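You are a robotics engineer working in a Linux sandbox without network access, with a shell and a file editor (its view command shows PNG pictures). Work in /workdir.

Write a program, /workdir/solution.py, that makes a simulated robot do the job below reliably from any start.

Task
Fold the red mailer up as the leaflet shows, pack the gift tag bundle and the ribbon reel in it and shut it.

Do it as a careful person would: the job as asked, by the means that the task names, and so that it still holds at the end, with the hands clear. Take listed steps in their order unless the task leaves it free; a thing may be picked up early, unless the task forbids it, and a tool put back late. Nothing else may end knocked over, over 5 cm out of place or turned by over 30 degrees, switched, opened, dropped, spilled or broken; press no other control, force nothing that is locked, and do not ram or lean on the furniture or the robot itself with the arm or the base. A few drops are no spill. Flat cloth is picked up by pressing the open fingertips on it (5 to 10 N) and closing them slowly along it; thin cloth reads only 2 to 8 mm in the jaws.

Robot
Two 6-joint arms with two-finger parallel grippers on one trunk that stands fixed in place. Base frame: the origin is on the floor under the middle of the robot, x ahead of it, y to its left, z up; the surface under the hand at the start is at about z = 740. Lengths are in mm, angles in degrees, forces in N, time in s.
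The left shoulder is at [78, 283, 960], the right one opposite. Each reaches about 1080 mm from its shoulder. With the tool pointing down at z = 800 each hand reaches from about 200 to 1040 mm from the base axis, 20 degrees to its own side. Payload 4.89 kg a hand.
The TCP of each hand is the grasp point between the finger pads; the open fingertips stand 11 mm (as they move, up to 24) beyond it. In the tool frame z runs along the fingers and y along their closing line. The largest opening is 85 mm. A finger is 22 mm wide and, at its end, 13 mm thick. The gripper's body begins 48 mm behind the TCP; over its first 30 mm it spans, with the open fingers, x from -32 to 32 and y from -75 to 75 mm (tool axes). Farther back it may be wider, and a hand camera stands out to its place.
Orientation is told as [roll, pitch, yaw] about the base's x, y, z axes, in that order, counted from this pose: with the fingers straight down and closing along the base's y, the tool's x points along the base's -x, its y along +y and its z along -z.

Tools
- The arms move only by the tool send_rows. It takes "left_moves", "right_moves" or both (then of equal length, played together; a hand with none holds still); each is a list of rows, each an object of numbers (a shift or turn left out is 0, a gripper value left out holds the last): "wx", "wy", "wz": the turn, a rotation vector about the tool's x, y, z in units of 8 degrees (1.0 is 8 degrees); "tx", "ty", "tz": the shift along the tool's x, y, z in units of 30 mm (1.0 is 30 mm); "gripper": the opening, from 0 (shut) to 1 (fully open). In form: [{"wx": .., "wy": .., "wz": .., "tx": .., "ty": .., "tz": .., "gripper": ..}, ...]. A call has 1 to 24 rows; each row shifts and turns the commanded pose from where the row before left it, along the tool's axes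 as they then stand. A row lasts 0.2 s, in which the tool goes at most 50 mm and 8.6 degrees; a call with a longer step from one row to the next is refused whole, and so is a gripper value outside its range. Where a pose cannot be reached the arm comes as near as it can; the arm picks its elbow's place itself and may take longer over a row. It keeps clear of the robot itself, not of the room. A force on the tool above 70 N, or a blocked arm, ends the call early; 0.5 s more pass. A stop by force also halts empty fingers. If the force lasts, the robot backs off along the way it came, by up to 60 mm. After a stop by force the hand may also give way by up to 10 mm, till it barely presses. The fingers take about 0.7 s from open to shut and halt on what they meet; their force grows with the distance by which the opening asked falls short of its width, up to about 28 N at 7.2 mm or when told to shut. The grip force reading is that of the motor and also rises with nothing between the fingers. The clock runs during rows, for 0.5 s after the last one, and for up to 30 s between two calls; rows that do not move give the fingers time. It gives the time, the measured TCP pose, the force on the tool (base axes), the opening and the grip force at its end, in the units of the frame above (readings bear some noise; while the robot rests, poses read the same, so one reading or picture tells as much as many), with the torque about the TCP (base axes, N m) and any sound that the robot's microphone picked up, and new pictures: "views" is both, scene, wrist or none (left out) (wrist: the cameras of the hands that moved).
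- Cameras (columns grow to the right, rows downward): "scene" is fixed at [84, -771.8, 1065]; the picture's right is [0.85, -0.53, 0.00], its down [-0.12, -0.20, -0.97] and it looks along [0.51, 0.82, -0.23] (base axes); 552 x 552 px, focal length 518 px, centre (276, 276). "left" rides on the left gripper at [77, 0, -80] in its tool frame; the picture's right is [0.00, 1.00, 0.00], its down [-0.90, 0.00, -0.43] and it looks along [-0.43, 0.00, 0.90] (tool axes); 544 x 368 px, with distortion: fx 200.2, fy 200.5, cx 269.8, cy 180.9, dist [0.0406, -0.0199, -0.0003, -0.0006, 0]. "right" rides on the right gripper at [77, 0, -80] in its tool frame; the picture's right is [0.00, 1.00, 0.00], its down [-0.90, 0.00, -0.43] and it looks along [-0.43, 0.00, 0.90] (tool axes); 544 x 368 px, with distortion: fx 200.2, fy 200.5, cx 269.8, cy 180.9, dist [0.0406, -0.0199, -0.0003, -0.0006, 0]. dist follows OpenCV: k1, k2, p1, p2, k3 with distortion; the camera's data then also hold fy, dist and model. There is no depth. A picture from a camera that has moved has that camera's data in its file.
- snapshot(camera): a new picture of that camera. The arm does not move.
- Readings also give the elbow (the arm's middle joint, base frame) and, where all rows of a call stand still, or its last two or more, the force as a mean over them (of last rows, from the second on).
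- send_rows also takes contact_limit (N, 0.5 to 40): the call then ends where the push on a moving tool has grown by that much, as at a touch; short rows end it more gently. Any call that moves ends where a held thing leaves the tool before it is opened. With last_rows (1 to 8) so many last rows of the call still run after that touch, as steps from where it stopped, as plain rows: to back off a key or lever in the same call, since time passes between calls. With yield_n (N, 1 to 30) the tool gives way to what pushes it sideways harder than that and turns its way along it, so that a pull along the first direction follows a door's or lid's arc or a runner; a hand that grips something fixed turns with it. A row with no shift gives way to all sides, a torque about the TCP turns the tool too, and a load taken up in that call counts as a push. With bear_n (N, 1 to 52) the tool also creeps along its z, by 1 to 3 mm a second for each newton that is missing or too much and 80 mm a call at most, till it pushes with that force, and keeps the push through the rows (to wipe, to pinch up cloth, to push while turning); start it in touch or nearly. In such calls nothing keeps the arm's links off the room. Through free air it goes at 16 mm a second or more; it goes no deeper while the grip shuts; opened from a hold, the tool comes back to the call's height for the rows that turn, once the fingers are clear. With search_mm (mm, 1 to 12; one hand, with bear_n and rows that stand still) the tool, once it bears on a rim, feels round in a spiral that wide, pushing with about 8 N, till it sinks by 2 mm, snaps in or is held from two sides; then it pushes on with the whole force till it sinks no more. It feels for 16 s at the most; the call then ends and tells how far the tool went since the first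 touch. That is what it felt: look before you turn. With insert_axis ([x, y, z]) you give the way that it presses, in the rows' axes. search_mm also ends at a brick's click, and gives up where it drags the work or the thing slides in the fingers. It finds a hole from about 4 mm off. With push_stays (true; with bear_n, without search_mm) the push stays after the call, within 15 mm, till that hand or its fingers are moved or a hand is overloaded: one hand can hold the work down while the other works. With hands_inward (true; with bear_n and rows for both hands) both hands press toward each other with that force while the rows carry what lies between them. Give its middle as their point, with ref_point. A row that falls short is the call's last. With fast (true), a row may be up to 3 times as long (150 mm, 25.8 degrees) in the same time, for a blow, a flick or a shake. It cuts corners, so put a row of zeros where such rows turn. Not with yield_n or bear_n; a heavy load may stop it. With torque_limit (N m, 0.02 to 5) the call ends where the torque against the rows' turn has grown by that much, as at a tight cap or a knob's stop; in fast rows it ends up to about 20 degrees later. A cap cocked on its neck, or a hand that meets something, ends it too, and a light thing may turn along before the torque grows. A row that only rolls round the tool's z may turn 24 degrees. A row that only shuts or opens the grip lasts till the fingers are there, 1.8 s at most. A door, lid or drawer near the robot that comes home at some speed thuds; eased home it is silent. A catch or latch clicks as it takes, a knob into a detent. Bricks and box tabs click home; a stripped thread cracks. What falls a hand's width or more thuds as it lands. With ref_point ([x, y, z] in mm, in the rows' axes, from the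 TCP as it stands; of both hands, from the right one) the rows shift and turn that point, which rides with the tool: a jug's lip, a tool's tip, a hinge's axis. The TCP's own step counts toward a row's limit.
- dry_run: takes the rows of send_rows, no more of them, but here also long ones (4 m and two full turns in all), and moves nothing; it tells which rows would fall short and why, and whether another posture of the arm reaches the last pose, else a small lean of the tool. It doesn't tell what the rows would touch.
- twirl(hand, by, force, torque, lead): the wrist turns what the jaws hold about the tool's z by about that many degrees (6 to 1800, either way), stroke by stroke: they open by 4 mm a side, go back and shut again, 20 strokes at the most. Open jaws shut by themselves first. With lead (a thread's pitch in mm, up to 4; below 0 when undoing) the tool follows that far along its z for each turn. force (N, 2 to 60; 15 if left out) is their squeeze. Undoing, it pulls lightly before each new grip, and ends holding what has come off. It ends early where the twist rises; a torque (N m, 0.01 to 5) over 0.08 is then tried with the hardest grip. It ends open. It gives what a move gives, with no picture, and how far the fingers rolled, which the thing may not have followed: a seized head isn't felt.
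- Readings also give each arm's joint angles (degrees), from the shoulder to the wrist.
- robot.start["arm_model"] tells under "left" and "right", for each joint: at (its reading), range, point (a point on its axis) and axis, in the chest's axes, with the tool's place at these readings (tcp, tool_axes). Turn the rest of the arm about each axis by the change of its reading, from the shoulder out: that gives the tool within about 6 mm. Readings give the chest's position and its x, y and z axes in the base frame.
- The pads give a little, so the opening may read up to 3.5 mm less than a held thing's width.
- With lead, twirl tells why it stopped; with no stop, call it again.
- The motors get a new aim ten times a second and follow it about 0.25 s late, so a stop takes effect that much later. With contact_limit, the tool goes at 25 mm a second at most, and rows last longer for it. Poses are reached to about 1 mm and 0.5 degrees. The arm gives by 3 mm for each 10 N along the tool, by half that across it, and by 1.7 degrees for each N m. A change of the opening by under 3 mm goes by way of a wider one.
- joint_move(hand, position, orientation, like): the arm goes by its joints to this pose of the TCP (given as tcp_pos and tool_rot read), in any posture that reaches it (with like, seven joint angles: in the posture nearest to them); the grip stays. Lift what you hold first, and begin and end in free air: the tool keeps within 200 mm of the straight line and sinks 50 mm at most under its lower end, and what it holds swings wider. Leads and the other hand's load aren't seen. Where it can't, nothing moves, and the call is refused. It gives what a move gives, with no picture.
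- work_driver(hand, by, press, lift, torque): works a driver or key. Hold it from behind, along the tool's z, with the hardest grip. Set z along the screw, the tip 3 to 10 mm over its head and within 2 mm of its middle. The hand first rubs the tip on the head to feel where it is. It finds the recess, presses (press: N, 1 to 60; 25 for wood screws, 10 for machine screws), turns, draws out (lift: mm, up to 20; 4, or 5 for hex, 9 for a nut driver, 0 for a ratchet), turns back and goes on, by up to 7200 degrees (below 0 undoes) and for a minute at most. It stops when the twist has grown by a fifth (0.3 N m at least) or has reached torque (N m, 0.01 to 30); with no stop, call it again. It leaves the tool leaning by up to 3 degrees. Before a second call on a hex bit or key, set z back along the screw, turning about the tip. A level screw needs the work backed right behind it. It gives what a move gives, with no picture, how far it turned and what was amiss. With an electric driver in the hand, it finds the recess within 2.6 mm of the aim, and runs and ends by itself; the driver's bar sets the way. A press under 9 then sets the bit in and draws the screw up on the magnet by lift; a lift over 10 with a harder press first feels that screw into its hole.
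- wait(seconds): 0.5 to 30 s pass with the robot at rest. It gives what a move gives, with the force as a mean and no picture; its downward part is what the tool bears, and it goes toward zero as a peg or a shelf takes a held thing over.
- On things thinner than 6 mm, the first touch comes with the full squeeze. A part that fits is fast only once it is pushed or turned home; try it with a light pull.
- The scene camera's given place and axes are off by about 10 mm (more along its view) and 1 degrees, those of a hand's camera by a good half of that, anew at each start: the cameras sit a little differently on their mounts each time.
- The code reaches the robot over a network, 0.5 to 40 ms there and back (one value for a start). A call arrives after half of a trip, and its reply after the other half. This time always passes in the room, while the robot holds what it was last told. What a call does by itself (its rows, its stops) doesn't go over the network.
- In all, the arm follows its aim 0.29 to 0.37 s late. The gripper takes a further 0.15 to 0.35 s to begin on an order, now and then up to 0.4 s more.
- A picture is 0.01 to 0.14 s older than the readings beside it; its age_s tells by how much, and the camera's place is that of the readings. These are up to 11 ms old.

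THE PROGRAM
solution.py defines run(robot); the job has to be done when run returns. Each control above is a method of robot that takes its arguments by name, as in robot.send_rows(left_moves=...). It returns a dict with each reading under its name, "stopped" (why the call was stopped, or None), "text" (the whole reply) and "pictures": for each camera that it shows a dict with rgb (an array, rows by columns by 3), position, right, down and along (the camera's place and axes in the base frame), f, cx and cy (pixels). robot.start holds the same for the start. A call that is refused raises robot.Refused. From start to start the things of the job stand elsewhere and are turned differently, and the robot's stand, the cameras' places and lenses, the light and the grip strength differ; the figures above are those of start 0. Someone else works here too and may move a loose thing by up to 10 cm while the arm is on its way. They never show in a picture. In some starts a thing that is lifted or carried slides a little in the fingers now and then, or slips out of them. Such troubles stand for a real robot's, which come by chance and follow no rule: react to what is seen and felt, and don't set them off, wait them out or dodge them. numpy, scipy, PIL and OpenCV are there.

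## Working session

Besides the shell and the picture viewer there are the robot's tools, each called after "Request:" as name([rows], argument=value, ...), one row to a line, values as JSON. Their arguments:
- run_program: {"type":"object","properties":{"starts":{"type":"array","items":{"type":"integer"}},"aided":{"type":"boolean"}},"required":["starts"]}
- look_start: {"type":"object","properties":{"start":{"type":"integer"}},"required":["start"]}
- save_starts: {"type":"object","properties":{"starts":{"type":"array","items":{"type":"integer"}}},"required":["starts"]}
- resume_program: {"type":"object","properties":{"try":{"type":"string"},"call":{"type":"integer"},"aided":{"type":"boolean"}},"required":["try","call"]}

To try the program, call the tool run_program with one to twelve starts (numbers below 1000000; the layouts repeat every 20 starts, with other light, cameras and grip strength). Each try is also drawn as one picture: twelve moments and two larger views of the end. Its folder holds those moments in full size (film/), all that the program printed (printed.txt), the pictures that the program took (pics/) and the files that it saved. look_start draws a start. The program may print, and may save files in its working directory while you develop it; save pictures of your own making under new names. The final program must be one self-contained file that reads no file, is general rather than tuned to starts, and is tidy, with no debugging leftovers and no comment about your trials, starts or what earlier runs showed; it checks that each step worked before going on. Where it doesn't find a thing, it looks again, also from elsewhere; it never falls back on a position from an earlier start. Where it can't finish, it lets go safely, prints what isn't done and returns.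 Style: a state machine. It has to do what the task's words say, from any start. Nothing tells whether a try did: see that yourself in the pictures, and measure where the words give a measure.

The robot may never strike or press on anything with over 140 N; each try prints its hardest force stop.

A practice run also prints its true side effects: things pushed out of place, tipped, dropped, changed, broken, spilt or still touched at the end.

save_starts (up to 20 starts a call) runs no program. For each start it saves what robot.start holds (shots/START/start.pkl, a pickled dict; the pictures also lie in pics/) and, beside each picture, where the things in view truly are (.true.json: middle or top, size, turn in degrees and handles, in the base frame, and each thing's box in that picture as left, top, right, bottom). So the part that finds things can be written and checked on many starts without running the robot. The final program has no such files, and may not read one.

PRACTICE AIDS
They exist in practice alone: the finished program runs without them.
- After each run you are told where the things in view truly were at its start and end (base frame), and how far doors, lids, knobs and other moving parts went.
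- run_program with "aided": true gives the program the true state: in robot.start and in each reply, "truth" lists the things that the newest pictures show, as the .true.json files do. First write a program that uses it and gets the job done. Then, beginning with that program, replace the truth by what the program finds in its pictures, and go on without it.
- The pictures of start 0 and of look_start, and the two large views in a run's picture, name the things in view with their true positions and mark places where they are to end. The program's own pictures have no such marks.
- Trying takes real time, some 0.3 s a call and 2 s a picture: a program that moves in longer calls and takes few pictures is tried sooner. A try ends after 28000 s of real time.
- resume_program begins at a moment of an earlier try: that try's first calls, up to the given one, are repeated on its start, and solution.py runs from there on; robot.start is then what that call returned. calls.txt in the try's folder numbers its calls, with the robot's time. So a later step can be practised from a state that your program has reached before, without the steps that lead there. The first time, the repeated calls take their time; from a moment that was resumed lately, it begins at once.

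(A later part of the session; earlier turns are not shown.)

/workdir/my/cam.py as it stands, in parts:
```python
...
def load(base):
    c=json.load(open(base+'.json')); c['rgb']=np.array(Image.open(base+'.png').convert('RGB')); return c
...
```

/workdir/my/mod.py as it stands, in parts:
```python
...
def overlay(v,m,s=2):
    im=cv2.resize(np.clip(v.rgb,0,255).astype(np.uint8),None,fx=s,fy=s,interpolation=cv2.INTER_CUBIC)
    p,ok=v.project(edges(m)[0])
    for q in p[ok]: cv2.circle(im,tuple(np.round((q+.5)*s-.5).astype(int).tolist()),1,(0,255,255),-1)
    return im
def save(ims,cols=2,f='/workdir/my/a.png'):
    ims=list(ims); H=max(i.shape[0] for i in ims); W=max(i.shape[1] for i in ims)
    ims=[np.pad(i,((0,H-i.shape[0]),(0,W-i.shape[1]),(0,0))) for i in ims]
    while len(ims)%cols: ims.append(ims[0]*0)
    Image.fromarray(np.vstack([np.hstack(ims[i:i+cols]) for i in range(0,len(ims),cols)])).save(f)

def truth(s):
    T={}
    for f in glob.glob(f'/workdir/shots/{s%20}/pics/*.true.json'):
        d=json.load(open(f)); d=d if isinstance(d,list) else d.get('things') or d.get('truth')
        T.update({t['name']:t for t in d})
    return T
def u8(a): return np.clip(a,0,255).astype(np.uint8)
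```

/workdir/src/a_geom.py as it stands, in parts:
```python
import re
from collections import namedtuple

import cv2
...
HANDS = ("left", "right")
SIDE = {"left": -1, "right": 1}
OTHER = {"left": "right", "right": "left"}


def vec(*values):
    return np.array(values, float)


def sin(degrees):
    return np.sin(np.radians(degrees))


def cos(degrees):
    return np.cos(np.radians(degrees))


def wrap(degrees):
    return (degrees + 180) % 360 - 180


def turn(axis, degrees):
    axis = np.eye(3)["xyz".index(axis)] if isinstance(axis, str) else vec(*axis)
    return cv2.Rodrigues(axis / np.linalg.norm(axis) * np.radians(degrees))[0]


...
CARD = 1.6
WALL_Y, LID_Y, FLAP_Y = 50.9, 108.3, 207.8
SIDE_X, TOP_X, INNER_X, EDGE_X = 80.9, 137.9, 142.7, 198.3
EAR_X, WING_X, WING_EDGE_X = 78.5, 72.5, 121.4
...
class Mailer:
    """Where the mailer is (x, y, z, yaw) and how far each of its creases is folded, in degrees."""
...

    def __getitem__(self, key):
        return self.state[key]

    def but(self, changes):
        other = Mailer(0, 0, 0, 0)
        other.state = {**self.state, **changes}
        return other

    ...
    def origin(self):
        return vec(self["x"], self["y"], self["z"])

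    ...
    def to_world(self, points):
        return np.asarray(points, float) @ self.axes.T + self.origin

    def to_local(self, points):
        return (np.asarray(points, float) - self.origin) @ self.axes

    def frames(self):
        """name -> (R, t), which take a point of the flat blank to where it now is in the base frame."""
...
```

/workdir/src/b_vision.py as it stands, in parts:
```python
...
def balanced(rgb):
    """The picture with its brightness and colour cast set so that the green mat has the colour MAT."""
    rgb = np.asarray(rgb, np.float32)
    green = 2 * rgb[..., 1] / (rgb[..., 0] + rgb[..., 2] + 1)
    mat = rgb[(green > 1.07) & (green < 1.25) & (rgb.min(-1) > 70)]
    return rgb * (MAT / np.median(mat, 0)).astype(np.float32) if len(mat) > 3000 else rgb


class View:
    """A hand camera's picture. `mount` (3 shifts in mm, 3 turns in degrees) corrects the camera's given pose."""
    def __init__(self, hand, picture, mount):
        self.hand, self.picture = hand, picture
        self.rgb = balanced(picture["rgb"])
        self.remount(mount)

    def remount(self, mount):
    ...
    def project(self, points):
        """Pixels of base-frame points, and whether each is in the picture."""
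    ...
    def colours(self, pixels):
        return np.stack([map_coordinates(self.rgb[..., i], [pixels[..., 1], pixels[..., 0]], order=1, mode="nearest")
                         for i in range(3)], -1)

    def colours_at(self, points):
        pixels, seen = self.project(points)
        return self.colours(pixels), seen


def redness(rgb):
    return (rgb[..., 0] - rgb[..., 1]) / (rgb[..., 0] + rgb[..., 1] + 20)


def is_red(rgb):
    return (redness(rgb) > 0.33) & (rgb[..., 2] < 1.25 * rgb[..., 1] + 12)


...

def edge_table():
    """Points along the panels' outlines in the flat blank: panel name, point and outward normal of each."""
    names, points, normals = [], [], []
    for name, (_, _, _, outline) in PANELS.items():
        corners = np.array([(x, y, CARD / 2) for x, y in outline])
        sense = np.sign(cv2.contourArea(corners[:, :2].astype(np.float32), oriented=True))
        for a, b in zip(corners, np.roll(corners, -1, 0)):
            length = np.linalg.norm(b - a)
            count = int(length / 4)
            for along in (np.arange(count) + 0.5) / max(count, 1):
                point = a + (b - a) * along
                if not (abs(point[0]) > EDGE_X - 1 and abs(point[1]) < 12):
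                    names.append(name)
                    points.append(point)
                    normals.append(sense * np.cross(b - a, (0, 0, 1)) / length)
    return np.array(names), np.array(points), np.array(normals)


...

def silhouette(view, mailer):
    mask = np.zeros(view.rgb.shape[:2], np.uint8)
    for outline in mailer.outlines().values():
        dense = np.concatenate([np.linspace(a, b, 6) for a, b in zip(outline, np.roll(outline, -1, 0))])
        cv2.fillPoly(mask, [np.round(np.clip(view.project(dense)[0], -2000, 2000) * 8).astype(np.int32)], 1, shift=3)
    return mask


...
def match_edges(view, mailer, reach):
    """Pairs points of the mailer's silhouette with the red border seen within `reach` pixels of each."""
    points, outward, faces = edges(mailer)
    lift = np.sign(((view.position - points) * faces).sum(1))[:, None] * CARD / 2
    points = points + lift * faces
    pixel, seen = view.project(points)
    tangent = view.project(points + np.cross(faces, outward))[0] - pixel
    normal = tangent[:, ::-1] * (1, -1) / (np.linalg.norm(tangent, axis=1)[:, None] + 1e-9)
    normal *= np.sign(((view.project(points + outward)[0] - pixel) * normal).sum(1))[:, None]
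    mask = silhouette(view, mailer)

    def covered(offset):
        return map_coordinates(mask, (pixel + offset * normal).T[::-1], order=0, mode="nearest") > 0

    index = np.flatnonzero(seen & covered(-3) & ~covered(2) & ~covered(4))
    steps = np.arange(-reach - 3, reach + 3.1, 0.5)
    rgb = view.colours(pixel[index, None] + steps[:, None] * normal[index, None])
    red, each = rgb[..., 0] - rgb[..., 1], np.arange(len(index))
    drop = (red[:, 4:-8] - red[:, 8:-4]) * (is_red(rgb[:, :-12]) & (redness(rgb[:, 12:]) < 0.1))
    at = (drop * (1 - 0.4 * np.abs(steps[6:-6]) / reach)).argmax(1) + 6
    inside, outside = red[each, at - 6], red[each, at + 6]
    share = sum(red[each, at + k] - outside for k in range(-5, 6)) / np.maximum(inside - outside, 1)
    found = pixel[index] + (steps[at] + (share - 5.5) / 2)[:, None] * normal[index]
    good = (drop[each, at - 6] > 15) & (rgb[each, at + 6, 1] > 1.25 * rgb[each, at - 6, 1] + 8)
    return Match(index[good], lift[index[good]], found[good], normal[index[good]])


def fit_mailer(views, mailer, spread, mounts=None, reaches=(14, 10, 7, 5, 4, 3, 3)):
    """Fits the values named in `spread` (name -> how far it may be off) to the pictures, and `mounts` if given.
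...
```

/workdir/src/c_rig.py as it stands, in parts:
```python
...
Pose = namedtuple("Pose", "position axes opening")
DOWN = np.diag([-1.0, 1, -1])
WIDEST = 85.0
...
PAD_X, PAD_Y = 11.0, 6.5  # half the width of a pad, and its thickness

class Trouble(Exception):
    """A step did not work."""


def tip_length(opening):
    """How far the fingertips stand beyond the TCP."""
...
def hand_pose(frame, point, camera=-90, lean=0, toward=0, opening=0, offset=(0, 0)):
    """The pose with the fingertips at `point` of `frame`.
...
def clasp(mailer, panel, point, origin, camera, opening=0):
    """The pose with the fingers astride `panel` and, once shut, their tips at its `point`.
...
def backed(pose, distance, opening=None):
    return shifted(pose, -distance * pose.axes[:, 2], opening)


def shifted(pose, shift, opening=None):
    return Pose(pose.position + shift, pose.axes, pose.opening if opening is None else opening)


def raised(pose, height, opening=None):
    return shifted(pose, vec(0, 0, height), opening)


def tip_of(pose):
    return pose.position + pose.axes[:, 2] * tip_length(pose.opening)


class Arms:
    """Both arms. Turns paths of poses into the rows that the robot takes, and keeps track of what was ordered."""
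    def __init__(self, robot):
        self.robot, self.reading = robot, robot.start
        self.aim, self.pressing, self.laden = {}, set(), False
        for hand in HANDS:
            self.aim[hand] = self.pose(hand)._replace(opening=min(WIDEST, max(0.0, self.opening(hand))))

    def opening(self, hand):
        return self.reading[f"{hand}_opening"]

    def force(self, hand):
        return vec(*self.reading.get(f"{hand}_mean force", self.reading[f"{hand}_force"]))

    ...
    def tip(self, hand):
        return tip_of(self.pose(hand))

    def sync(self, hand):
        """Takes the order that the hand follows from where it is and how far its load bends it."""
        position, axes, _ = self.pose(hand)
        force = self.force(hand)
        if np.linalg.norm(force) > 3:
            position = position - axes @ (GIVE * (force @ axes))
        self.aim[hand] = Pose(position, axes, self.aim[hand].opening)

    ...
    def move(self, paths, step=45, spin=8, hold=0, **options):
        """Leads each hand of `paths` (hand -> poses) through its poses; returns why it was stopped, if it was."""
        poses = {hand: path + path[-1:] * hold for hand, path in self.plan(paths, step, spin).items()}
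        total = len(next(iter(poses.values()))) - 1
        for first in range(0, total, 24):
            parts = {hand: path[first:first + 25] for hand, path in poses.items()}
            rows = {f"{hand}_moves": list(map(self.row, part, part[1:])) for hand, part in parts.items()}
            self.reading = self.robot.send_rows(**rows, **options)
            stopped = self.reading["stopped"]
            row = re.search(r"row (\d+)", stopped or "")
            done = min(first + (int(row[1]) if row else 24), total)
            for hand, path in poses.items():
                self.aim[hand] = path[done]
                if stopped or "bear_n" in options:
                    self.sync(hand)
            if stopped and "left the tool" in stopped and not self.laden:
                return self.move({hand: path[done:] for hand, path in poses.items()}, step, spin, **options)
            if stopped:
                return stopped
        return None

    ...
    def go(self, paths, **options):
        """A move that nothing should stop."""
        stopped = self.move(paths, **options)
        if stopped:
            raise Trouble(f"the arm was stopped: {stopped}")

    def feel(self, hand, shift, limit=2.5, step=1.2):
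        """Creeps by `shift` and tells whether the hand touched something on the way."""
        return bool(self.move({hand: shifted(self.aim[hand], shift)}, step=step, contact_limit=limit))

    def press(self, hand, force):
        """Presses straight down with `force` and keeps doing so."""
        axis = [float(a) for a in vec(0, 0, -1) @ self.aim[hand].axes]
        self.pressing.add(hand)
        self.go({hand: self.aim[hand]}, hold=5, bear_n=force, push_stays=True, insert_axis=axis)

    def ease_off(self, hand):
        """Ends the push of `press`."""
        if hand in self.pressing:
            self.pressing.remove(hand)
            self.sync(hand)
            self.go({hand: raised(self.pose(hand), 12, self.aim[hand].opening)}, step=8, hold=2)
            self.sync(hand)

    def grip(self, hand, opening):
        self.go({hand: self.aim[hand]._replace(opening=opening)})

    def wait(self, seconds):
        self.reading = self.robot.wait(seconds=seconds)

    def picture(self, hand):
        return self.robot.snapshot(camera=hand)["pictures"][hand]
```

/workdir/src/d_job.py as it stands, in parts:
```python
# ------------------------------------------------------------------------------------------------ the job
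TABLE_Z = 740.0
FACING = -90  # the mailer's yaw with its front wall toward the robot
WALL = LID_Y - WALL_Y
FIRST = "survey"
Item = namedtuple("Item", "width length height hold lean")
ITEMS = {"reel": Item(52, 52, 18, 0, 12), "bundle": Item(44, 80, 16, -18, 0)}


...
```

View /workdir/my/a.png

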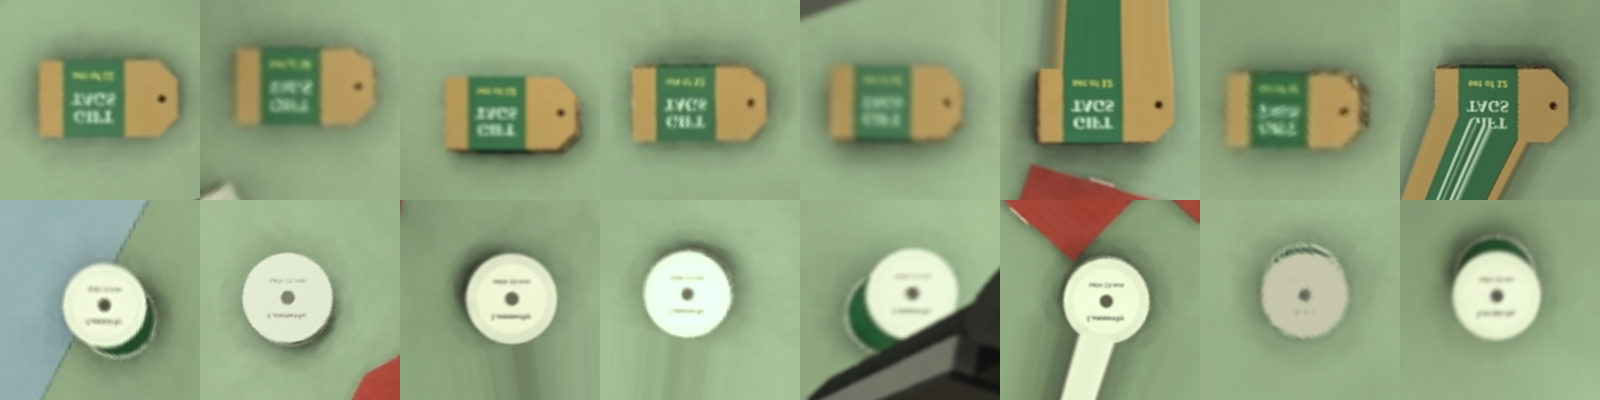

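```bash
cd /workdir && python3 - <<'E'
s=open('src/b_vision.py').read()
a=s.index('def is_red'); b=s.index('def edge_table')
s=s[:a]+'''def hue(rgb, red, blue, least=40):
    """Where red and blue, as shares of green, lie within the given bounds and green is at least `least`."""
    r, g, b = np.moveaxis(rgb, -1, 0)
    return (g > least) & (r > red[0] * g) & (r < red[1] * g) & (b > blue[0] * g) & (b < blue[1] * g)


def is_red(rgb):
    return (redness(rgb) > 0.26) & (rgb[..., 2] < 1.1 * rgb[..., 1] + 8)


def is_mat(rgb):
    return hue(rgb, (0.78, 0.92), (0.68, 0.86), 85)


def is_white(rgb):
    return hue(rgb, (0.915, 1.1), (0.78, 1.0), 130)


def is_kraft(rgb):
    return hue(rgb, (1.08, 1.5), (0.42, 0.72), 60)


def is_band(rgb):
    return hue(rgb, (0.3, 0.76), (0.45, 0.82))


def verdicts(rgb, test):
    """1 where the colour passes the test, -1 where it does not, and 0 where it is dark, as the fingers are."""
    return np.where(test(rgb), 1, -1 * (rgb.max(-1) > 90)).astype(np.float32)


class Ground:
    """A level grid, on which pictures from several places are laid together."""

    def __init__(self, middle, reach, cell, z):
        self.corner, self.cell = vec(*middle) - reach, cell
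        xs, ys = (np.arange(low, high, cell) for low, high in zip(self.corner, vec(*middle) + reach))
        self.points = np.stack([*np.meshgrid(xs, ys, indexing="ij"), np.full((len(xs), len(ys)), z)], -1)

    def votes(self, views, test):
        """Each view's verdicts on the cells."""
        looks = (view.colours_at(self.points) for view in views)
        return np.array([verdicts(rgb, test) * seen for rgb, seen in looks])

    def evidence(self, views, test):
        votes = self.votes(views, test)
        return votes.sum(0) / np.maximum(np.abs(votes).sum(0), 1)

    def mask(self, outlines):
        mask = np.zeros(self.points.shape[:2], np.uint8)
        for outline in outlines:
            cells = (outline[:, :2] - self.corner)[:, ::-1] / self.cell
            cv2.fillPoly(mask, [np.round(cells * 8).astype(np.int32)], 1, shift=3)
        return mask

    def depth(self, mask):
        """How far each cell lies inside the mask, in mm."""
        return cv2.distanceTransform(mask.astype(np.uint8), cv2.DIST_L2, 5) * self.cell


def find_shape(views, ground, parts, yaws, rim):
    """Where a flat shape best covers its colours. `parts`: colour test -> outlines; `rim`: their borders' width.

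    Returns a score, which is 1 for a perfect match, and the shape's frame."""
    reach = max(np.linalg.norm(outline[:, :2], axis=1).max() for part in parts.values() for outline in part) + rim
    stencil = Ground((0, 0), (np.ceil(reach / ground.cell) + 1e-3) * ground.cell, ground.cell, 0)
    stencil.corner = np.round(stencil.corner / ground.cell) * ground.cell
    layers = {test: cv2.GaussianBlur(ground.evidence(views, test), (0, 0), 1.2) for test in parts}
    best = (-1, None)
    for yaw in yaws:
        score = 0
        for test, outlines in parts.items():
            shape = stencil.mask([outline @ turn("z", yaw).T for outline in outlines]) > 0
            inner, outer = shape & (stencil.depth(shape) <= rim), ~shape & (stencil.depth(~shape) <= rim)
            kernel = (shape / shape.sum() + inner / inner.sum() - 2 * outer / outer.sum()) / 4 / len(parts)
            score += cv2.filter2D(layers[test], -1, kernel.astype(np.float32), borderType=cv2.BORDER_CONSTANT)
        cell = np.unravel_index(score.argmax(), score.shape)
        if score[cell] > best[0]:
            best = (score[cell], Mailer(*ground.points[cell][:2], TABLE_Z, yaw))
    return best


def polygon(*corners):
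    return np.array([(x, y, 0.0) for x, y in corners])


# hold: where along its length (Y) it is taken; lean: how far the hand then leans toward the robot.
Item = namedtuple("Item", "title width length height hold lean parts")
ITEMS = {
    "reel": Item("ribbon reel", 52, 52, 18, 0, 12,
                 {is_white: [polygon(*((26 * cos(a), 26 * sin(a)) for a in range(0, 360, 15)))]}),
    "bundle": Item("gift tag bundle", 44, 80, 16, -18, 0,
                   {is_band: [polygon((-22, -26), (22, -26), (22, 10), (-22, 10))],
                    is_kraft: [polygon((-22, -40), (22, -40), (22, -26), (-22, -26)),
                               polygon((-22, 10), (22, 10), (22, 30), (12, 40), (-12, 40), (-22, 30))]}),
}
WHOLE_TABLE = (620, 0), vec(440, 640)


def find_blank(views):
    """The flat blank's rough pose, or None."""
    parts = {is_red: list(Mailer(0, 0, 0, 0).outlines().values())}
    score, blank = find_shape(views, Ground(*WHOLE_TABLE, 4, TABLE_Z), parts, range(-180, 180, 4), 16)
    return blank if score > 0.55 else None


def find_item(views, name, area=WHOLE_TABLE, cell=3.0):
    """The frame of an item that lies flat, with its Y along the item and away from the robot, or None."""
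    item = ITEMS[name]
    yaws = [FACING] if item.width == item.length else np.arange(-180, 180, 3 * cell)
    score, frame = find_shape(views, Ground(*area, cell, TABLE_Z + item.height), item.parts, yaws, 9)
    return frame.but({"yaw": FACING + wrap(2 * (frame["yaw"] - FACING)) / 2}) if score > 0.5 else None


def footprint(name, frame):
    x, y = ITEMS[name].width / 2, ITEMS[name].length / 2
    return frame.to_world(polygon((-x, -y), (x, -y), (x, y), (-x, y)))


class Table:
    """The green mat: how much room each place on it has, its front edge, and where the leaflet stands."""

    def __init__(self, views, things):
        self.ground = ground = Ground(*WHOLE_TABLE, 4, TABLE_Z)
        x, y, _ = np.moveaxis(ground.points, -1, 0)
        mat = ground.depth((ground.votes(views, is_mat) > 0).any(0)) > 6
        middle = np.flatnonzero(mat.any(0) & (np.abs(y[0]) < 350))
        if not len(middle):
            raise Trouble("the mat was not found")
        self.edge = float(np.percentile(x[mat.argmax(0)[middle], 0], 25)) - 6
        loose = (ground.depth(ground.mask(things) == 0) < 25) & (x > self.edge)
        self.room = ground.depth(mat | loose)
        paper = ~loose & ~mat & (ground.depth(ground.evidence(views, is_white) > 0.5) > 6)
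        paper &= (x > self.edge + 150) & (np.abs(y) < 280)
        self.back = float(np.percentile(x[paper], 0.5)) - 10 if paper.sum() > 100 else self.edge + 400


'''+s[b:]
a=s.index('def silhouette'); b=s.index('Match = ')
s=s[:a]+'''DENSE_OUTLINES = {name: np.concatenate([np.linspace(a, b, int(np.linalg.norm(b - a) / 40) + 1, endpoint=False)
                                        for a, b in zip(outline, np.roll(outline, -1, 0))])
                  for name, outline in Mailer(0, 0, 0, 0).outlines().items()}
OUTLINE_ENDS = np.cumsum([len(outline) for outline in DENSE_OUTLINES.values()])[:-1]


def silhouettes(views, mailer, shrink=1):
    """The mailer's mask in each view, `shrink` times smaller than the picture."""
    points = np.concatenate([DENSE_OUTLINES[name] @ R.T + t for name, (R, t) in mailer.frames().items()])
    for view in views:
        mask = np.zeros(view.rgb[::shrink, ::shrink].shape[:2], np.uint8)
        pixels = np.round(np.clip(view.project(points)[0], -2000, 2000) * 8 / shrink).astype(np.int32)
        for outline in np.split(pixels, OUTLINE_ENDS):
            cv2.fillPoly(mask, [outline], 1, shift=3)
        yield mask


def search_mailer(views, mailer, creases=()):
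    """Looks for a pose, and angles of `creases`, that explain the red in the pictures clearly better than `mailer`.

    Returns the best mailer and the share of its silhouette that is red."""
    layers = [verdicts(view.rgb[::2, ::2], is_red) for view in views]

    def covered(candidate):
        return np.concatenate([layer[mask > 0] for layer, mask in zip(layers, silhouettes(views, candidate, 2))])

    def best_of(changes, margin=0.0):
        candidates = [mailer] + [mailer.but(change) for change in changes]
        scores = [covered(candidate).sum() for candidate in candidates]
        return candidates[np.argmax(scores)] if max(scores) > scores[0] + margin else mailer

    area = np.abs(covered(mailer)).sum() + 1
    for _ in range(2):
        before, shifts = mailer, range(-100, 101, 50)
        mailer = best_of({"x": mailer["x"] + x, "y": mailer["y"] + y} for x in shifts for y in shifts)
        for size in (24, 24, 24, 12, 12, 12, 6, 6, 3):
            for key, step in (("x", size), ("y", size), ("yaw", size / 2)):
                mailer = best_of({key: mailer[key] + way * step} for way in (-1, 1))
        if covered(mailer).sum() < covered(before).sum() + 0.06 * area:
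            mailer = before
        for name in creases:
            mailer = best_of(({name: angle} for angle in range(0, 111, 6)), 0.004 * area)
    inside = covered(mailer)
    return mailer, (inside > 0).sum() / (np.abs(inside).sum() + 1)


'''+s[b:]
s=s.replace('mask = silhouette(view, mailer)','mask, = silhouettes([view], mailer)')
open('src/b_vision.py','w').write(s)
s=open('src/a_geom.py').read()
s=s.replace('''OTHER = {"left": "right", "right": "left"}
''','''OTHER = {"left": "right", "right": "left"}
TABLE_Z = 740.0
FACING = -90  # the mailer's yaw with its front wall toward the robot


class Trouble(Exception):
    """A step did not work."""
''')
open('src/a_geom.py','w').write(s)
s=open('src/c_rig.py').read()
s=s.replace('''class Trouble(Exception):
    """A step did not work."""


''','')
open('src/c_rig.py','w').write(s)
s=open('src/d_job.py').read()
s=s.replace('''TABLE_Z = 740.0
FACING = -90  # the mailer's yaw with its front wall toward the robot
''','').replace('''Item = namedtuple("Item", "width length height hold lean")
ITEMS = {"reel": Item(52, 52, 18, 0, 12), "bundle": Item(44, 80, 16, -18, 0)}
''','')
open('src/d_job.py','w').write(s)
E
cat > my/x.py <<'E'
exec(open('/workdir/my/mod.py').read()); import time
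_fs=find_shape
def find_shape(*a):
    r=_fs(*a); print(f' s{r[0]:.2f}',end=''); return r
ims=[]
for s in range(20,30):
    T=truth(s); print(s,end='')
    fs=sorted(glob.glob(f'runs/012_start{s}/pics/0*t.png')); vs=[view(f) for f in fs]
    t0=time.time(); m=find_blank(vs[:4]); mounts={h:np.zeros(6) for h in HANDS}
    m,n=fit_mailer(vs,m,{"x":20,"y":20,"yaw":5},mounts,(20,14,10,7,5,4,3,3))
    print('',(m.origin-T['red mailer']['centre'])[:2].round(1),n,end='')
    th=list(m.outlines().values())
    for k,it in ITEMS.items():
        f=find_item(vs,k); t=T[it.title]
        if f: print('',(f.origin-t['centre'])[:2].round(0),round(wrap(2*(f['yaw']-t['yaw']+90))/2) if k=='bundle' else '',end=''); th.append(footprint(k,f))
    tb=Table(vs,th); print(f' edge {tb.edge:.0f} back +{tb.back-tb.edge:.0f} {time.time()-t0:.1f}s')
    im=np.stack([u8(tb.room*4)]*3,-1); im[tb.ground.mask(th)>0]=(200,0,0); im[int((tb.back-180)/4)]=(0,255,0); im[int((tb.edge-180)/4)]=(0,255,255); ims.append(im[::-1,::-1])
save(ims,5)
E
python3 my/x.py
```

```text
20 s0.59 [ 0.1 -0.1] 2137 s0.68 [-3.  0.]  s0.56 [2. 0.] -1 edge 442 back +428 4.2s
21 s0.69 [0.6 0.7] 2341 s0.68 [-1.  0.]  s0.55 [-1. -1.] 5 edge 346 back +384 3.9s
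22 s0.69 [-0.5 -0.3] 2103 s0.67 [0. 2.]  s0.55 [-3. -3.] -3 edge 394 back +424 3.8s
23 s0.66 [0.2 1.2] 2331 s0.69 [-1.  2.]  s0.54 [ 0. -1.] -4 edge 442 back +492 3.8s
24 s0.71 [-0.2  0.6] 2278 s0.68 [-2.  0.]  s0.53 [-2. -2.] -5 edge 394 back +464 3.9s
25 s0.67 [7.5 1.2] 1925 s0.44 s0.53 [-1. -6.] -3 edge 294 back +440 3.8s
26 s0.73 [-0.1 -0.4] 2269 s0.68 [ 0. -1.]  s0.42 edge 442 back +464 3.9s
27 s0.69 [0.  0.3] 2314 s0.67 [-1.  2.]  s0.55 [ 0. -2.] 2 edge 494 back +413 3.8s
28 s0.70 [ 1.  -0.3] 2132 s0.67 [ 2. -3.]  s0.47 edge 294 back +456 4.4s
29 s0.66 [ 3.  -2.9] 1205 s0.68 [ 2. -4.]  s0.54 [ 3. -5.] -2 edge 446 back +448 3.3s
```

View /workdir/my/a.png

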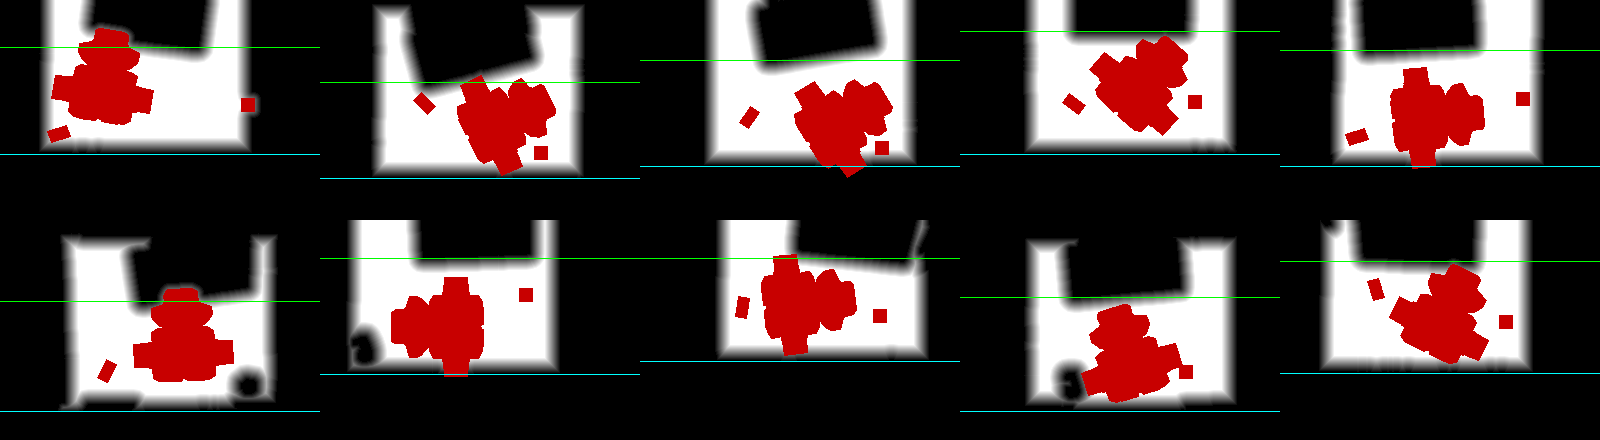

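```bash
cd /workdir && cat runs/012_start25/printed.txt | cut -c1-250; sed -i 's/(0, 0), 1.2) for test/(0, 0), 0.7) for test/' src/b_vision.py; cat > my/x.py <<'E'
exec(open('/workdir/my/mod.py').read()); import time
_ev=Ground.evidence; HIDE=None
def ev(s,v,t):
    e=_ev(s,v,t)
    if HIDE is not None: e[np.linalg.norm(s.points[...,:2]-HIDE,axis=-1)<55]=-1
    return e
Ground.evidence=ev
ims=[]
for s in range(20,30):
    T=truth(s); print(s,end='')
    fs=sorted(glob.glob(f'runs/012_start{s}/pics/0*t.png')); vs=[view(f) for f in fs]
    HIDE=None; m=find_blank(vs[:4]); mounts={h:np.zeros(6) for h in HANDS}
    m,n=fit_mailer(vs,m,{"x":20,"y":20,"yaw":5},mounts,(20,14,10,7,5,4,3,3))
    for k,it in ITEMS.items():
        t=T[it.title]; print(' |',k,end='')
        for V in (vs,vs[:4],vs[2:4]):
            o=[]
            for HIDE in (None,vec(*t['centre'][:2])):
                o.append(find_shape(V,Ground(*WHOLE_TABLE,3,740+it.height),it.parts,[0] if k=='reel' else range(0,360,9),9)[0])
            print(f' {o[0]:.2f}/{o[1]:.2f}',end='')
        if (s,k) in((25,'reel'),(26,'bundle'),(28,'bundle')):
            g=Ground(t['centre'][:2],60,.8,740+it.height)
            for v in vs: c,ok=v.colours_at(g.points); ims.append(u8(c*ok[...,None]))
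    print()
save(ims,8)
E
python3 my/x.py
```

```text
[521.4 -95.3 740. ] -87.37224186263829 1544 {'left': array([-4.4, -0.1,  1.6, -0. ,  0.4, -0.8]), 'right': array([ 5.7,  0.2, -2.2, -0.5,  0.5, -0.1])}
20 | reel 0.79/0.44 0.79/0.44 0.78/0.46 | bundle 0.63/0.22 0.65/0.22 0.66/0.22
21 | reel 0.79/0.42 0.79/0.42 0.79/0.42 | bundle 0.63/0.23 0.64/0.23 0.65/0.24
22 | reel 0.77/0.34 0.77/0.34 0.78/0.40 | bundle 0.62/0.17 0.62/0.18 0.61/0.19
23 | reel 0.80/0.41 0.79/0.40 0.80/0.45 | bundle 0.61/0.17 0.62/0.17 0.61/0.19
24 | reel 0.79/0.42 0.80/0.45 0.79/0.46 | bundle 0.59/0.22 0.63/0.22 0.64/0.24
25 | reel 0.50/0.40 0.42/0.38 0.78/0.36 | bundle 0.59/0.17 0.63/0.17 0.61/0.19
26 | reel 0.78/0.44 0.78/0.41 0.79/0.45 | bundle 0.47/0.21 0.59/0.21 0.53/0.22
27 | reel 0.77/0.39 0.78/0.39 0.78/0.41 | bundle 0.61/0.15 0.60/0.15 0.61/0.14
28 | reel 0.77/0.39 0.79/0.42 0.79/0.42 | bundle 0.54/0.16 0.58/0.16 0.58/0.16
29 | reel 0.78/0.45 0.78/0.45 0.77/0.47 | bundle 0.60/0.20 0.60/0.20 0.60/0.21
```

View /workdir/my/a.png

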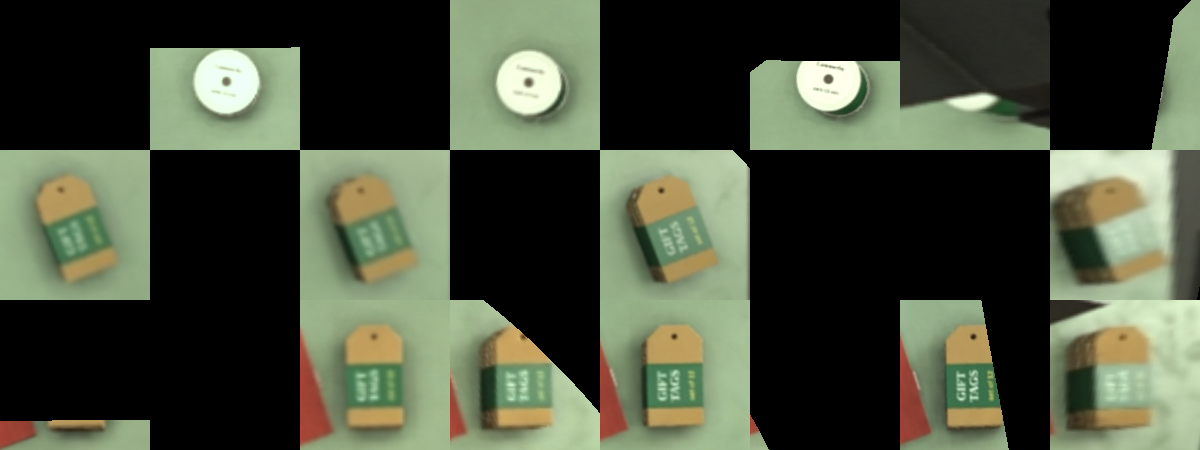

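```bash
cd /workdir && ls runs/012_start25 runs/012_start25/film | head -30; python3 - <<'E'
s=open('src/b_vision.py').read()
s=s.replace("return hue(rgb, (0.915, 1.1), (0.78, 1.0), 130)","r, g, b = np.moveaxis(rgb, -1, 0)\n    return hue(rgb, (0.8, 1.1), (0.75, 1.1), 130) & (r + b > 1.74 * g) & (b < 1.15 * r)")
s=s.replace('''        """Each view's verdicts on the cells."""
        looks = (view.colours_at(self.points) for view in views)
        return np.array([verdicts(rgb, test) * seen for rgb, seen in looks])
''','''        """Each view's verdicts on the cells that it sees steeply enough to be free of glare."""
        votes = []
        for view in views:
            rgb, seen = view.colours_at(self.points)
            ray = view.position - self.points
            votes.append(verdicts(rgb, test) * (seen & (ray[..., 2] > 0.6 * np.linalg.norm(ray, axis=-1))))
        return np.array(votes)
''')
s=s.replace('''the robot.
Item = namedtuple("Item", "title width length height hold lean parts")''','''the robot;
# least: the lowest score of its parts that counts as a find.
Item = namedtuple("Item", "title width length height hold lean least parts")''').replace("18, 0, 12,\n","18, 0, 12, 0.6,\n").replace("16, -18, 0,\n","16, -18, 0, 0.4,\n").replace("if score > 0.5 else None","if score > item.least else None").replace("return blank if score > 0.55","return blank if score > 0.5")
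s=s.replace('''        paper = ~loose & ~mat & (ground.depth(ground.evidence(views, is_white) > 0.5) > 6)
        paper &= (x > self.edge + 150) & (np.abs(y) < 280)
        self.back = float(np.percentile(x[paper], 0.5)) - 10 if paper.sum() > 100 else self.edge + 400
''','''        paper = (ground.depth(ground.evidence(views, is_white) > 0) > 4) & (ground.depth(~mat) > 10)
        paper &= (x > self.edge + 300) & (np.abs(y) < 260) & (ground.mask(things) == 0)
        self.back = float(np.sort(x[paper])[5]) - 12 if paper.sum() > 100 else self.edge + 400
''')
open('src/b_vision.py','w').write(s)
E
cat > my/x.py <<'E'
exec(open('/workdir/my/mod.py').read()); import time
_fs=find_shape
def find_shape(*a):
    r=_fs(*a); print(f' s{r[0]:.2f}',end=''); return r
ims=[]
for s in range(20,30):
    T=truth(s); print(s,end='')
    fs=sorted(glob.glob(f'runs/012_start{s}/pics/0*t.png')); vs=[view(f) for f in fs]
    t0=time.time(); m=find_blank(vs[:4]); mounts={h:np.zeros(6) for h in HANDS}
    m,n=fit_mailer(vs,m,{"x":20,"y":20,"yaw":5},mounts,(20,14,10,7,5,4,3,3))
    print('',(m.origin-T['red mailer']['centre'])[:2].round(1),n,end='')
    th=list(m.outlines().values())
    for k,it in ITEMS.items():
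        f=find_item(vs,k); t=T[it.title]
        if f: print('',(f.origin-t['centre'])[:2].round(0),round(wrap(2*(f['yaw']-t['yaw']+90))/2) if k=='bundle' else '',end=''); th.append(footprint(k,f))
    tb=Table(vs,th); print(f' edge {tb.edge:.0f} back +{tb.back-tb.edge:.0f} {time.time()-t0:.1f}s')
    if s==25: save([overlay(v,m,1) for v in vs[2:]],3)
E
python3 my/x.py
```

```text
runs/012_start25:
calls.txt
film
film.png
pics
printed.txt
solution.py

runs/012_start25/film:
00_0s.png
01_0s.png
02_0s.png
03_8s.png
04_8s.png
05_8s.png
06_8s.png
07_8s.png
08_8s.png
09_12s.png
10_12s.png
11_12s.png
20 s0.66 [ 0.1 -0.1] 2137 s0.76 [-3. -3.]  s0.63 [2. 0.] -1 edge 442 back +426 6.3s
21 s0.73 [0.6 0.7] 2341 s0.79 [-1.  0.]  s0.65 [-1. -1.] 5 edge 346 back +378 6.4s
22 s0.72 [-0.5 -0.3] 2103 s0.78 [0. 2.]  s0.62 [-3. -3.] -3 edge 394 back +422 6.4s
23 s0.69 [0.2 1.2] 2331 s0.81 [-1.  2.]  s0.63 [ 0. -1.] -4 edge 442 back +490 6.3s
24 s0.76 [-0.2  0.6] 2278 s0.81 [-2.  0.]  s0.63 [-2. -2.] 4 edge 394 back +462 6.5s
25 s0.71 [7.5 1.2] 1925 s0.74 [5. 1.]  s0.60 [ 2. -3.] -3 edge 294 back +434 7.0s
26 s0.76 [-0.1 -0.4] 2269 s0.79 [ 0. -1.]  s0.55 [ 0. -3.] -3 edge 442 back +462 6.1s
27 s0.73 [0.  0.3] 2314 s0.78 [-1.  2.]  s0.64 [-3. -2.] 2 edge 494 back +414 6.9s
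28 s0.74 [ 1.  -0.3] 2132 s0.78 [2. 0.]  s0.63 [ 0. -1.] -1 edge 294 back +454 5.0s
29 s0.70 [ 3.  -2.9] 1205 s0.79 [ 2. -4.]  s0.60 [ 3. -5.] -2 edge 446 back +442 3.0s
```

View /workdir/my/a.png

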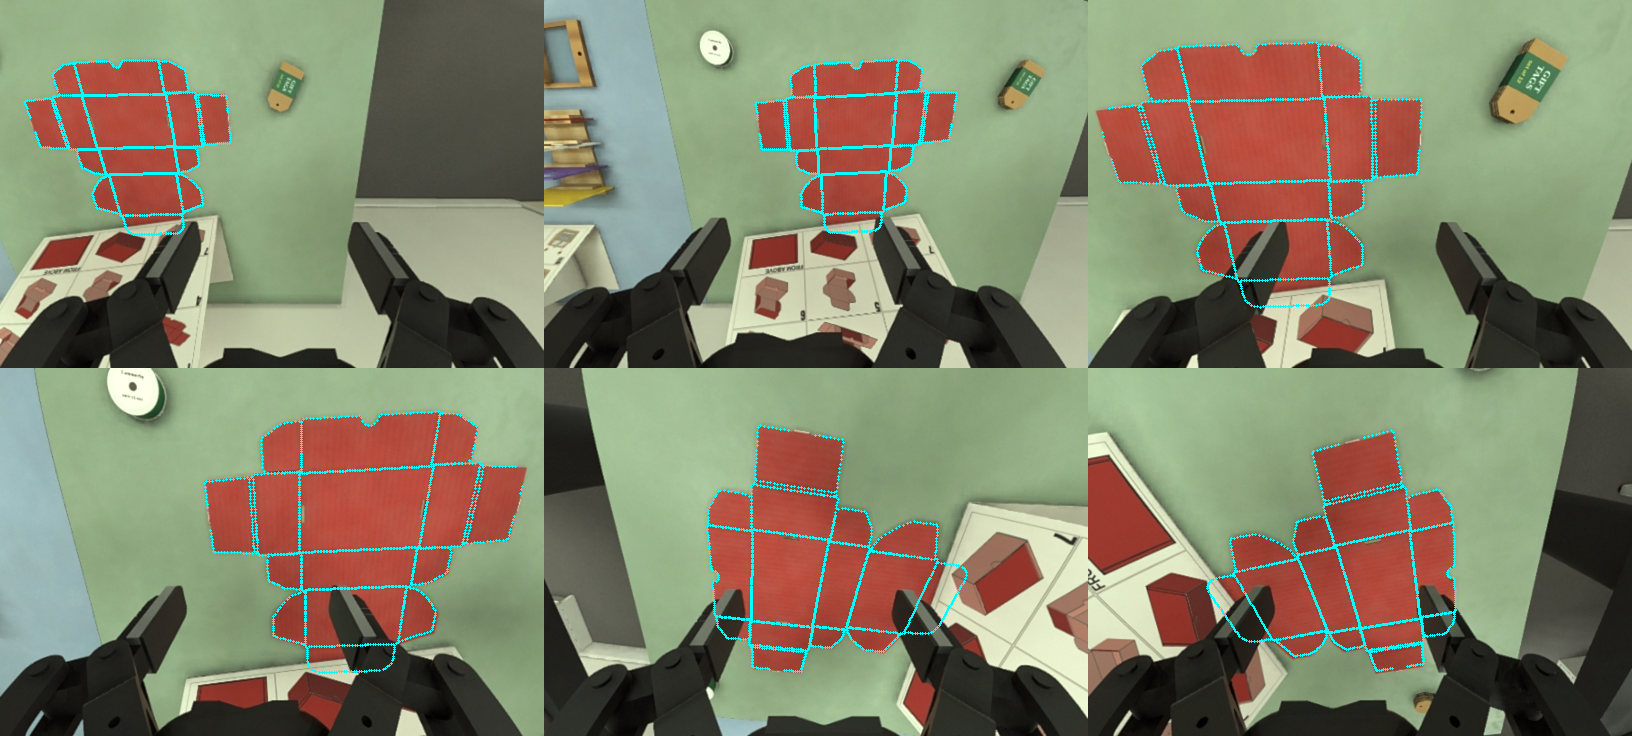

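```bash
cd /workdir && cp -r src my/src_v1 && cat > src/d_job.py <<'E'


# ------------------------------------------------------------------------------------------------ getting about
WALL = LID_Y - WALL_Y
HIGHEST = TABLE_Z + 245  # fingertips at this height pass over the mailer however it is folded


def bench(x, y):
    """A frame on the table with the axes of a mailer that faces the robot."""
    return Mailer(x, y, TABLE_Z, FACING)


def heading(hand, degrees):
    """A heading that is given for the right side, mirrored for the left."""
    return degrees if hand == "right" else 180 - degrees


def twist(pose):
    """The heading of the hand's camera in the base frame, 0 to 360: the wrist cannot pass through 0."""
    quaternion = Rotation.from_matrix(pose.axes @ DOWN).as_quat()
    return (np.degrees(2 * np.arctan2(quaternion[2], quaternion[3])) + 180) % 360


def halfway(a, b):
    upright = turn("z", (twist(a) + twist(b)) / 2 + 180) @ DOWN
    half = Rotation.from_matrix(a.axes.T @ b.axes).as_rotvec() / 2
    axes = upright if abs(twist(a) - twist(b)) > 120 else a.axes @ cv2.Rodrigues(half)[0]
    return Pose((a.position + b.position) / 2, axes, b.opening)


def distance(a, b):
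    return np.linalg.norm(a.origin - b.origin)


class Workplace:
    """What is known about the table and the things on it, and the ways to look at them and move among them."""

    def __init__(self, robot):
        self.arms = Arms(robot)
        self.mounts = {hand: np.zeros(6) for hand in HANDS}
        self.mailer = self.table = None
        self.items = dict.fromkeys(ITEMS)  # name -> the frame in which it lies, or None while that is not known
        self.packed = set()
        self.doubted = []  # the creases that may have changed since they were last seen

    def at(self, point, **options):
        return hand_pose(self.mailer, point, **options)

    def work_spot(self):
        return bench(np.clip(self.table.back - 290, self.table.edge + 60, self.table.edge + 80), 0)

    def ceiling(self):
        return max(outline[:, 2].max() for outline in self.mailer.outlines().values()) + 35

    def travel(self, goals, ceiling=None):
        """Leads each hand through the free air above the mailer to its goal, or along its list of them."""
        paths, ceiling = {}, ceiling or self.ceiling()
        for hand, goal in goals.items():
            self.arms.ease_off(hand)
            goal = [goal] if isinstance(goal, Pose) else goal
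            up, over = (raised(pose, max(0, ceiling - tip_of(pose)[2])) for pose in (self.arms.aim[hand], goal[0]))
            paths[hand] = [up, halfway(up, over), over, *goal]
        self.arms.go(paths, hold=2)
        for hand in goals:
            self.arms.sync(hand)

    def stand_aside(self, hand):
        self.travel({hand: hand_pose(self.work_spot(), (330 * SIDE[hand], 0, 180), opening=WIDEST)})

    def views(self, hands=HANDS):
        return [View(hand, self.arms.picture(hand), self.mounts[hand]) for hand in hands]

    def overview(self, places=((490, 190), (620, 170))):
        """Pictures of the whole table from high up."""
        views = []
        for x, y in places:
            self.travel({hand: hand_pose(bench(x, 0), (y * s, 0, 330), lean=8, toward=90, opening=WIDEST)
                         for hand, s in SIDE.items()}, HIGHEST)
            views += self.views()
        return views

    def locate(self, views, creases=()):
        """Brings the mailer's pose and the angles of `creases` up to date; returns how far it had moved."""
        found, share = search_mailer(views, self.mailer, creases)
        if share < 0.7:
            raise Trouble("the mailer does not look as it should")
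        found = fit_mailer(views, found, {"x": 8, "y": 8, "yaw": 3, **dict.fromkeys(creases, 15)})[0]
        moved, self.mailer = distance(found, self.mailer) + 1.5 * abs(wrap(found["yaw"] - self.mailer["yaw"])), found
        return moved

    def confirm(self, creases=()):
        """Makes sure, from where the hands are, that the mailer is still where they are heading."""
        if self.locate(self.views(), creases) > 10:
            raise Trouble("the mailer has been moved")

    def expect(self, angles):
        self.mailer = self.mailer.but(angles)
        self.doubted += [name for name in angles if name not in self.doubted]

    def inspect(self):
        """Looks at the mailer from both sides and measures the creases that are in doubt."""
        frame, height = bench(*self.mailer.origin[:2]), max(130, self.ceiling() - TABLE_Z)
        self.travel({hand: hand_pose(frame, (125 * s, 10, height), heading(hand, -50), 10, heading(hand, -50), WIDEST)
                     for hand, s in SIDE.items()})
        self.locate(self.views(), self.doubted)
        self.doubted = []

    def survey(self):
        """Finds the flat blank, calibrates the cameras on it, and maps the table."""
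        wide = self.overview()
        blank = find_blank(wide) or find_blank(wide + self.overview(((420, 330), (680, 330))))
        if not blank:
            raise Trouble("the flat mailer was not found")
        frame, close = bench(*blank.to_world((0, 50, 0))[:2]), []
        for x, y, camera, lean in ((125, -10, -90, 10), (110, -20, -10, 0)):
            self.arms.go({hand: hand_pose(frame, (x * s, y, 160), heading(hand, camera), lean, 90, WIDEST)
                          for hand, s in SIDE.items()}, hold=2)
            close += self.views()
        mounts = {hand: np.zeros(6) for hand in HANDS}
        blank, agreeing = fit_mailer(wide + close, blank, {"x": 20, "y": 20, "yaw": 5}, mounts, (20, 14, 10, 7, 5, 4, 3, 3))
        if min(search_mailer([view], blank, search=False)[1] for view in close) < 0.8 or agreeing < 1200:
            raise Trouble("the mailer did not lie still")
        self.mounts, self.mailer = mounts, blank
        self.items = {name: find_item(wide, name) for name in ITEMS}
        footprints = [footprint(name, frame) for name, frame in self.items.items() if frame]
        self.table = Table(wide, [*blank.outlines().values(), *footprints])

    def look_around(self, places=((490, 190), (620, 170))):
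        """Finds the mailer and the items anew."""
        views = self.overview(places)
        self.locate(views, self.doubted)
        for name in ITEMS.keys() - self.packed:
            self.items[name] = find_item(views, name)

    def seek(self, name):
        for places in (((490, 190), (620, 170)), ((420, 330), (680, 330)), ((430, 110), (560, 420))):
            self.look_around(places)
            if self.items[name]:
                return
        raise Trouble(f"the {ITEMS[name].title} was not found")

    def let_go(self, hand, opening=35, back=50):
        self.arms.grip(hand, opening)
        self.arms.go({hand: backed(self.arms.aim[hand], back)})

    def withdraw(self):
        """Lets go of whatever is held, setting an item down first, and lifts both hands clear."""
        arms = self.arms
        for hand in HANDS:
            arms.sync(hand)
            if arms.laden == hand and arms.opening(hand) > arms.aim[hand].opening + 4:
                arms.feel(hand, vec(0, 0, TABLE_Z + 2 - arms.tip(hand)[2]), limit=3, step=4)
            arms.ease_off(hand)
            if arms.opening(hand) > arms.aim[hand].opening + 0.8:
                arms.move({hand: arms.aim[hand]._replace(opening=min(WIDEST, arms.opening(hand) + 14))}, hold=3)
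        arms.laden = None
        for hand in HANDS:
            if arms.tip(hand)[2] < HIGHEST - 10:
                clear = backed(arms.aim[hand], 60)
                arms.move({hand: [clear, raised(clear, max(0, HIGHEST - tip_of(clear)[2]))]}, step=25)


# ------------------------------------------------------------------------------------------------ the two items
REEL_PLACE, BUNDLE_PLACE = vec(43, 21), vec(-13, 2)  # in the box, where the lid's wings pass them


def grasp(frame, name, opening):
    """The hand on an item that lies in the middle of `frame`, with its length along Y."""
    item = ITEMS[name]
    pose = hand_pose(frame, (0, item.hold, 4 + PAD_X * sin(item.lean)), lean=item.lean, toward=-90, opening=item.width)
    return pose._replace(opening=opening)


class Packer(Workplace):
    """Moves the items out of the way, and later into the box."""

    def route(self):
        """The mailer's way to the work spot, which first draws it clear of the leaflet."""
        start, goal, route = self.mailer, self.work_spot(), [self.mailer]
        for share in np.linspace(0, 1, 13):
            x, y, _ = start.origin + share * (goal.origin - start.origin)
            stage = start.but({"x": x, "y": y, "yaw": FACING + (1 - share) * wrap(start["yaw"] - FACING)})
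            beyond = max(outline[:, 0].max() for outline in stage.outlines().values()) + 20 - self.table.back
            route.append(stage.but({"x": x - max(0, beyond)}))
        return route

    def clearance(self):
        """How far each cell of the table is from the room that the mailer and the fingers need for folding."""
        zones = [outline for stage in self.route() for outline in stage.outlines().values()]
        zones.append(self.work_spot().to_world(polygon((-228, -120), (228, -120), (228, 110), (170, 260), (-130, 260), (-228, 110))))
        zones.append(self.mailer.to_world(polygon((-60, -135), (60, -135), (60, 0), (-60, 0))))
        return self.table.ground.depth(self.table.ground.mask(zones) == 0)

    def in_the_way(self, name):
        return self.clearance()[self.table.ground.mask([footprint(name, self.items[name])]) > 0].min(initial=99) < 14

    def clear_away(self, name):
        """Moves an item to the nearest place on the mat that is out of the way."""
        ground, radius = self.table.ground, ITEMS[name].length / 2
        others = [footprint(other, frame) for other, frame in self.items.items() if frame and other != name]
        lack = (np.maximum(0, radius + 30 - self.clearance()) + np.maximum(0, radius + 30 - self.table.room)
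                + np.maximum(0, radius + 60 - ground.depth(ground.mask(others) == 0)))
        cost = np.linalg.norm(ground.points - self.items[name].origin, axis=-1) + 30 * lack + 1e4 * (ground.points[..., 0] > 820)
        spot = bench(*ground.points[np.unravel_index(cost.argmin(), cost.shape)][:2])
        hand = self.pick(name)
        self.set_down(hand, name, grasp(spot, name, None), self.ceiling())
        self.items[name] = self.sight(hand, name, spot)

    def sight(self, hand, name, spot):
        """Looks down on an item that should be at `spot`, and returns where it is."""
        self.travel({hand: hand_pose(spot, (0, 50, 110), opening=WIDEST)})
        found = find_item(self.views([hand]), name, (spot.origin[:2], 140), 1.5)
        if not found:
            self.items[name] = None
            raise Trouble(f"the {ITEMS[name].title} is not where it was")
        return found

    def pick(self, name):
        """Takes an item from the table and returns the hand that holds it."""
        item, arms = ITEMS[name], self.arms
        hand = "left" if self.items[name]["y"] > 0 else "right"
        self.stand_aside(OTHER[hand])
        self.items[name] = self.sight(hand, name, self.items[name])
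        for _ in range(3):
            pose = grasp(self.items[name], name, item.width + 26)
            arms.go({hand: [raised(pose, 90), raised(pose, 32)]}, hold=2)
            found = find_item(self.views([hand]), name, (self.items[name].origin[:2], 70), 1.5)
            settled = found and distance(found, self.items[name]) < 6
            self.items[name] = found or self.sight(hand, name, self.items[name])
            if settled:
                break
        if arms.move({hand: grasp(self.items[name], name, item.width + 26)}, step=5, contact_limit=6):
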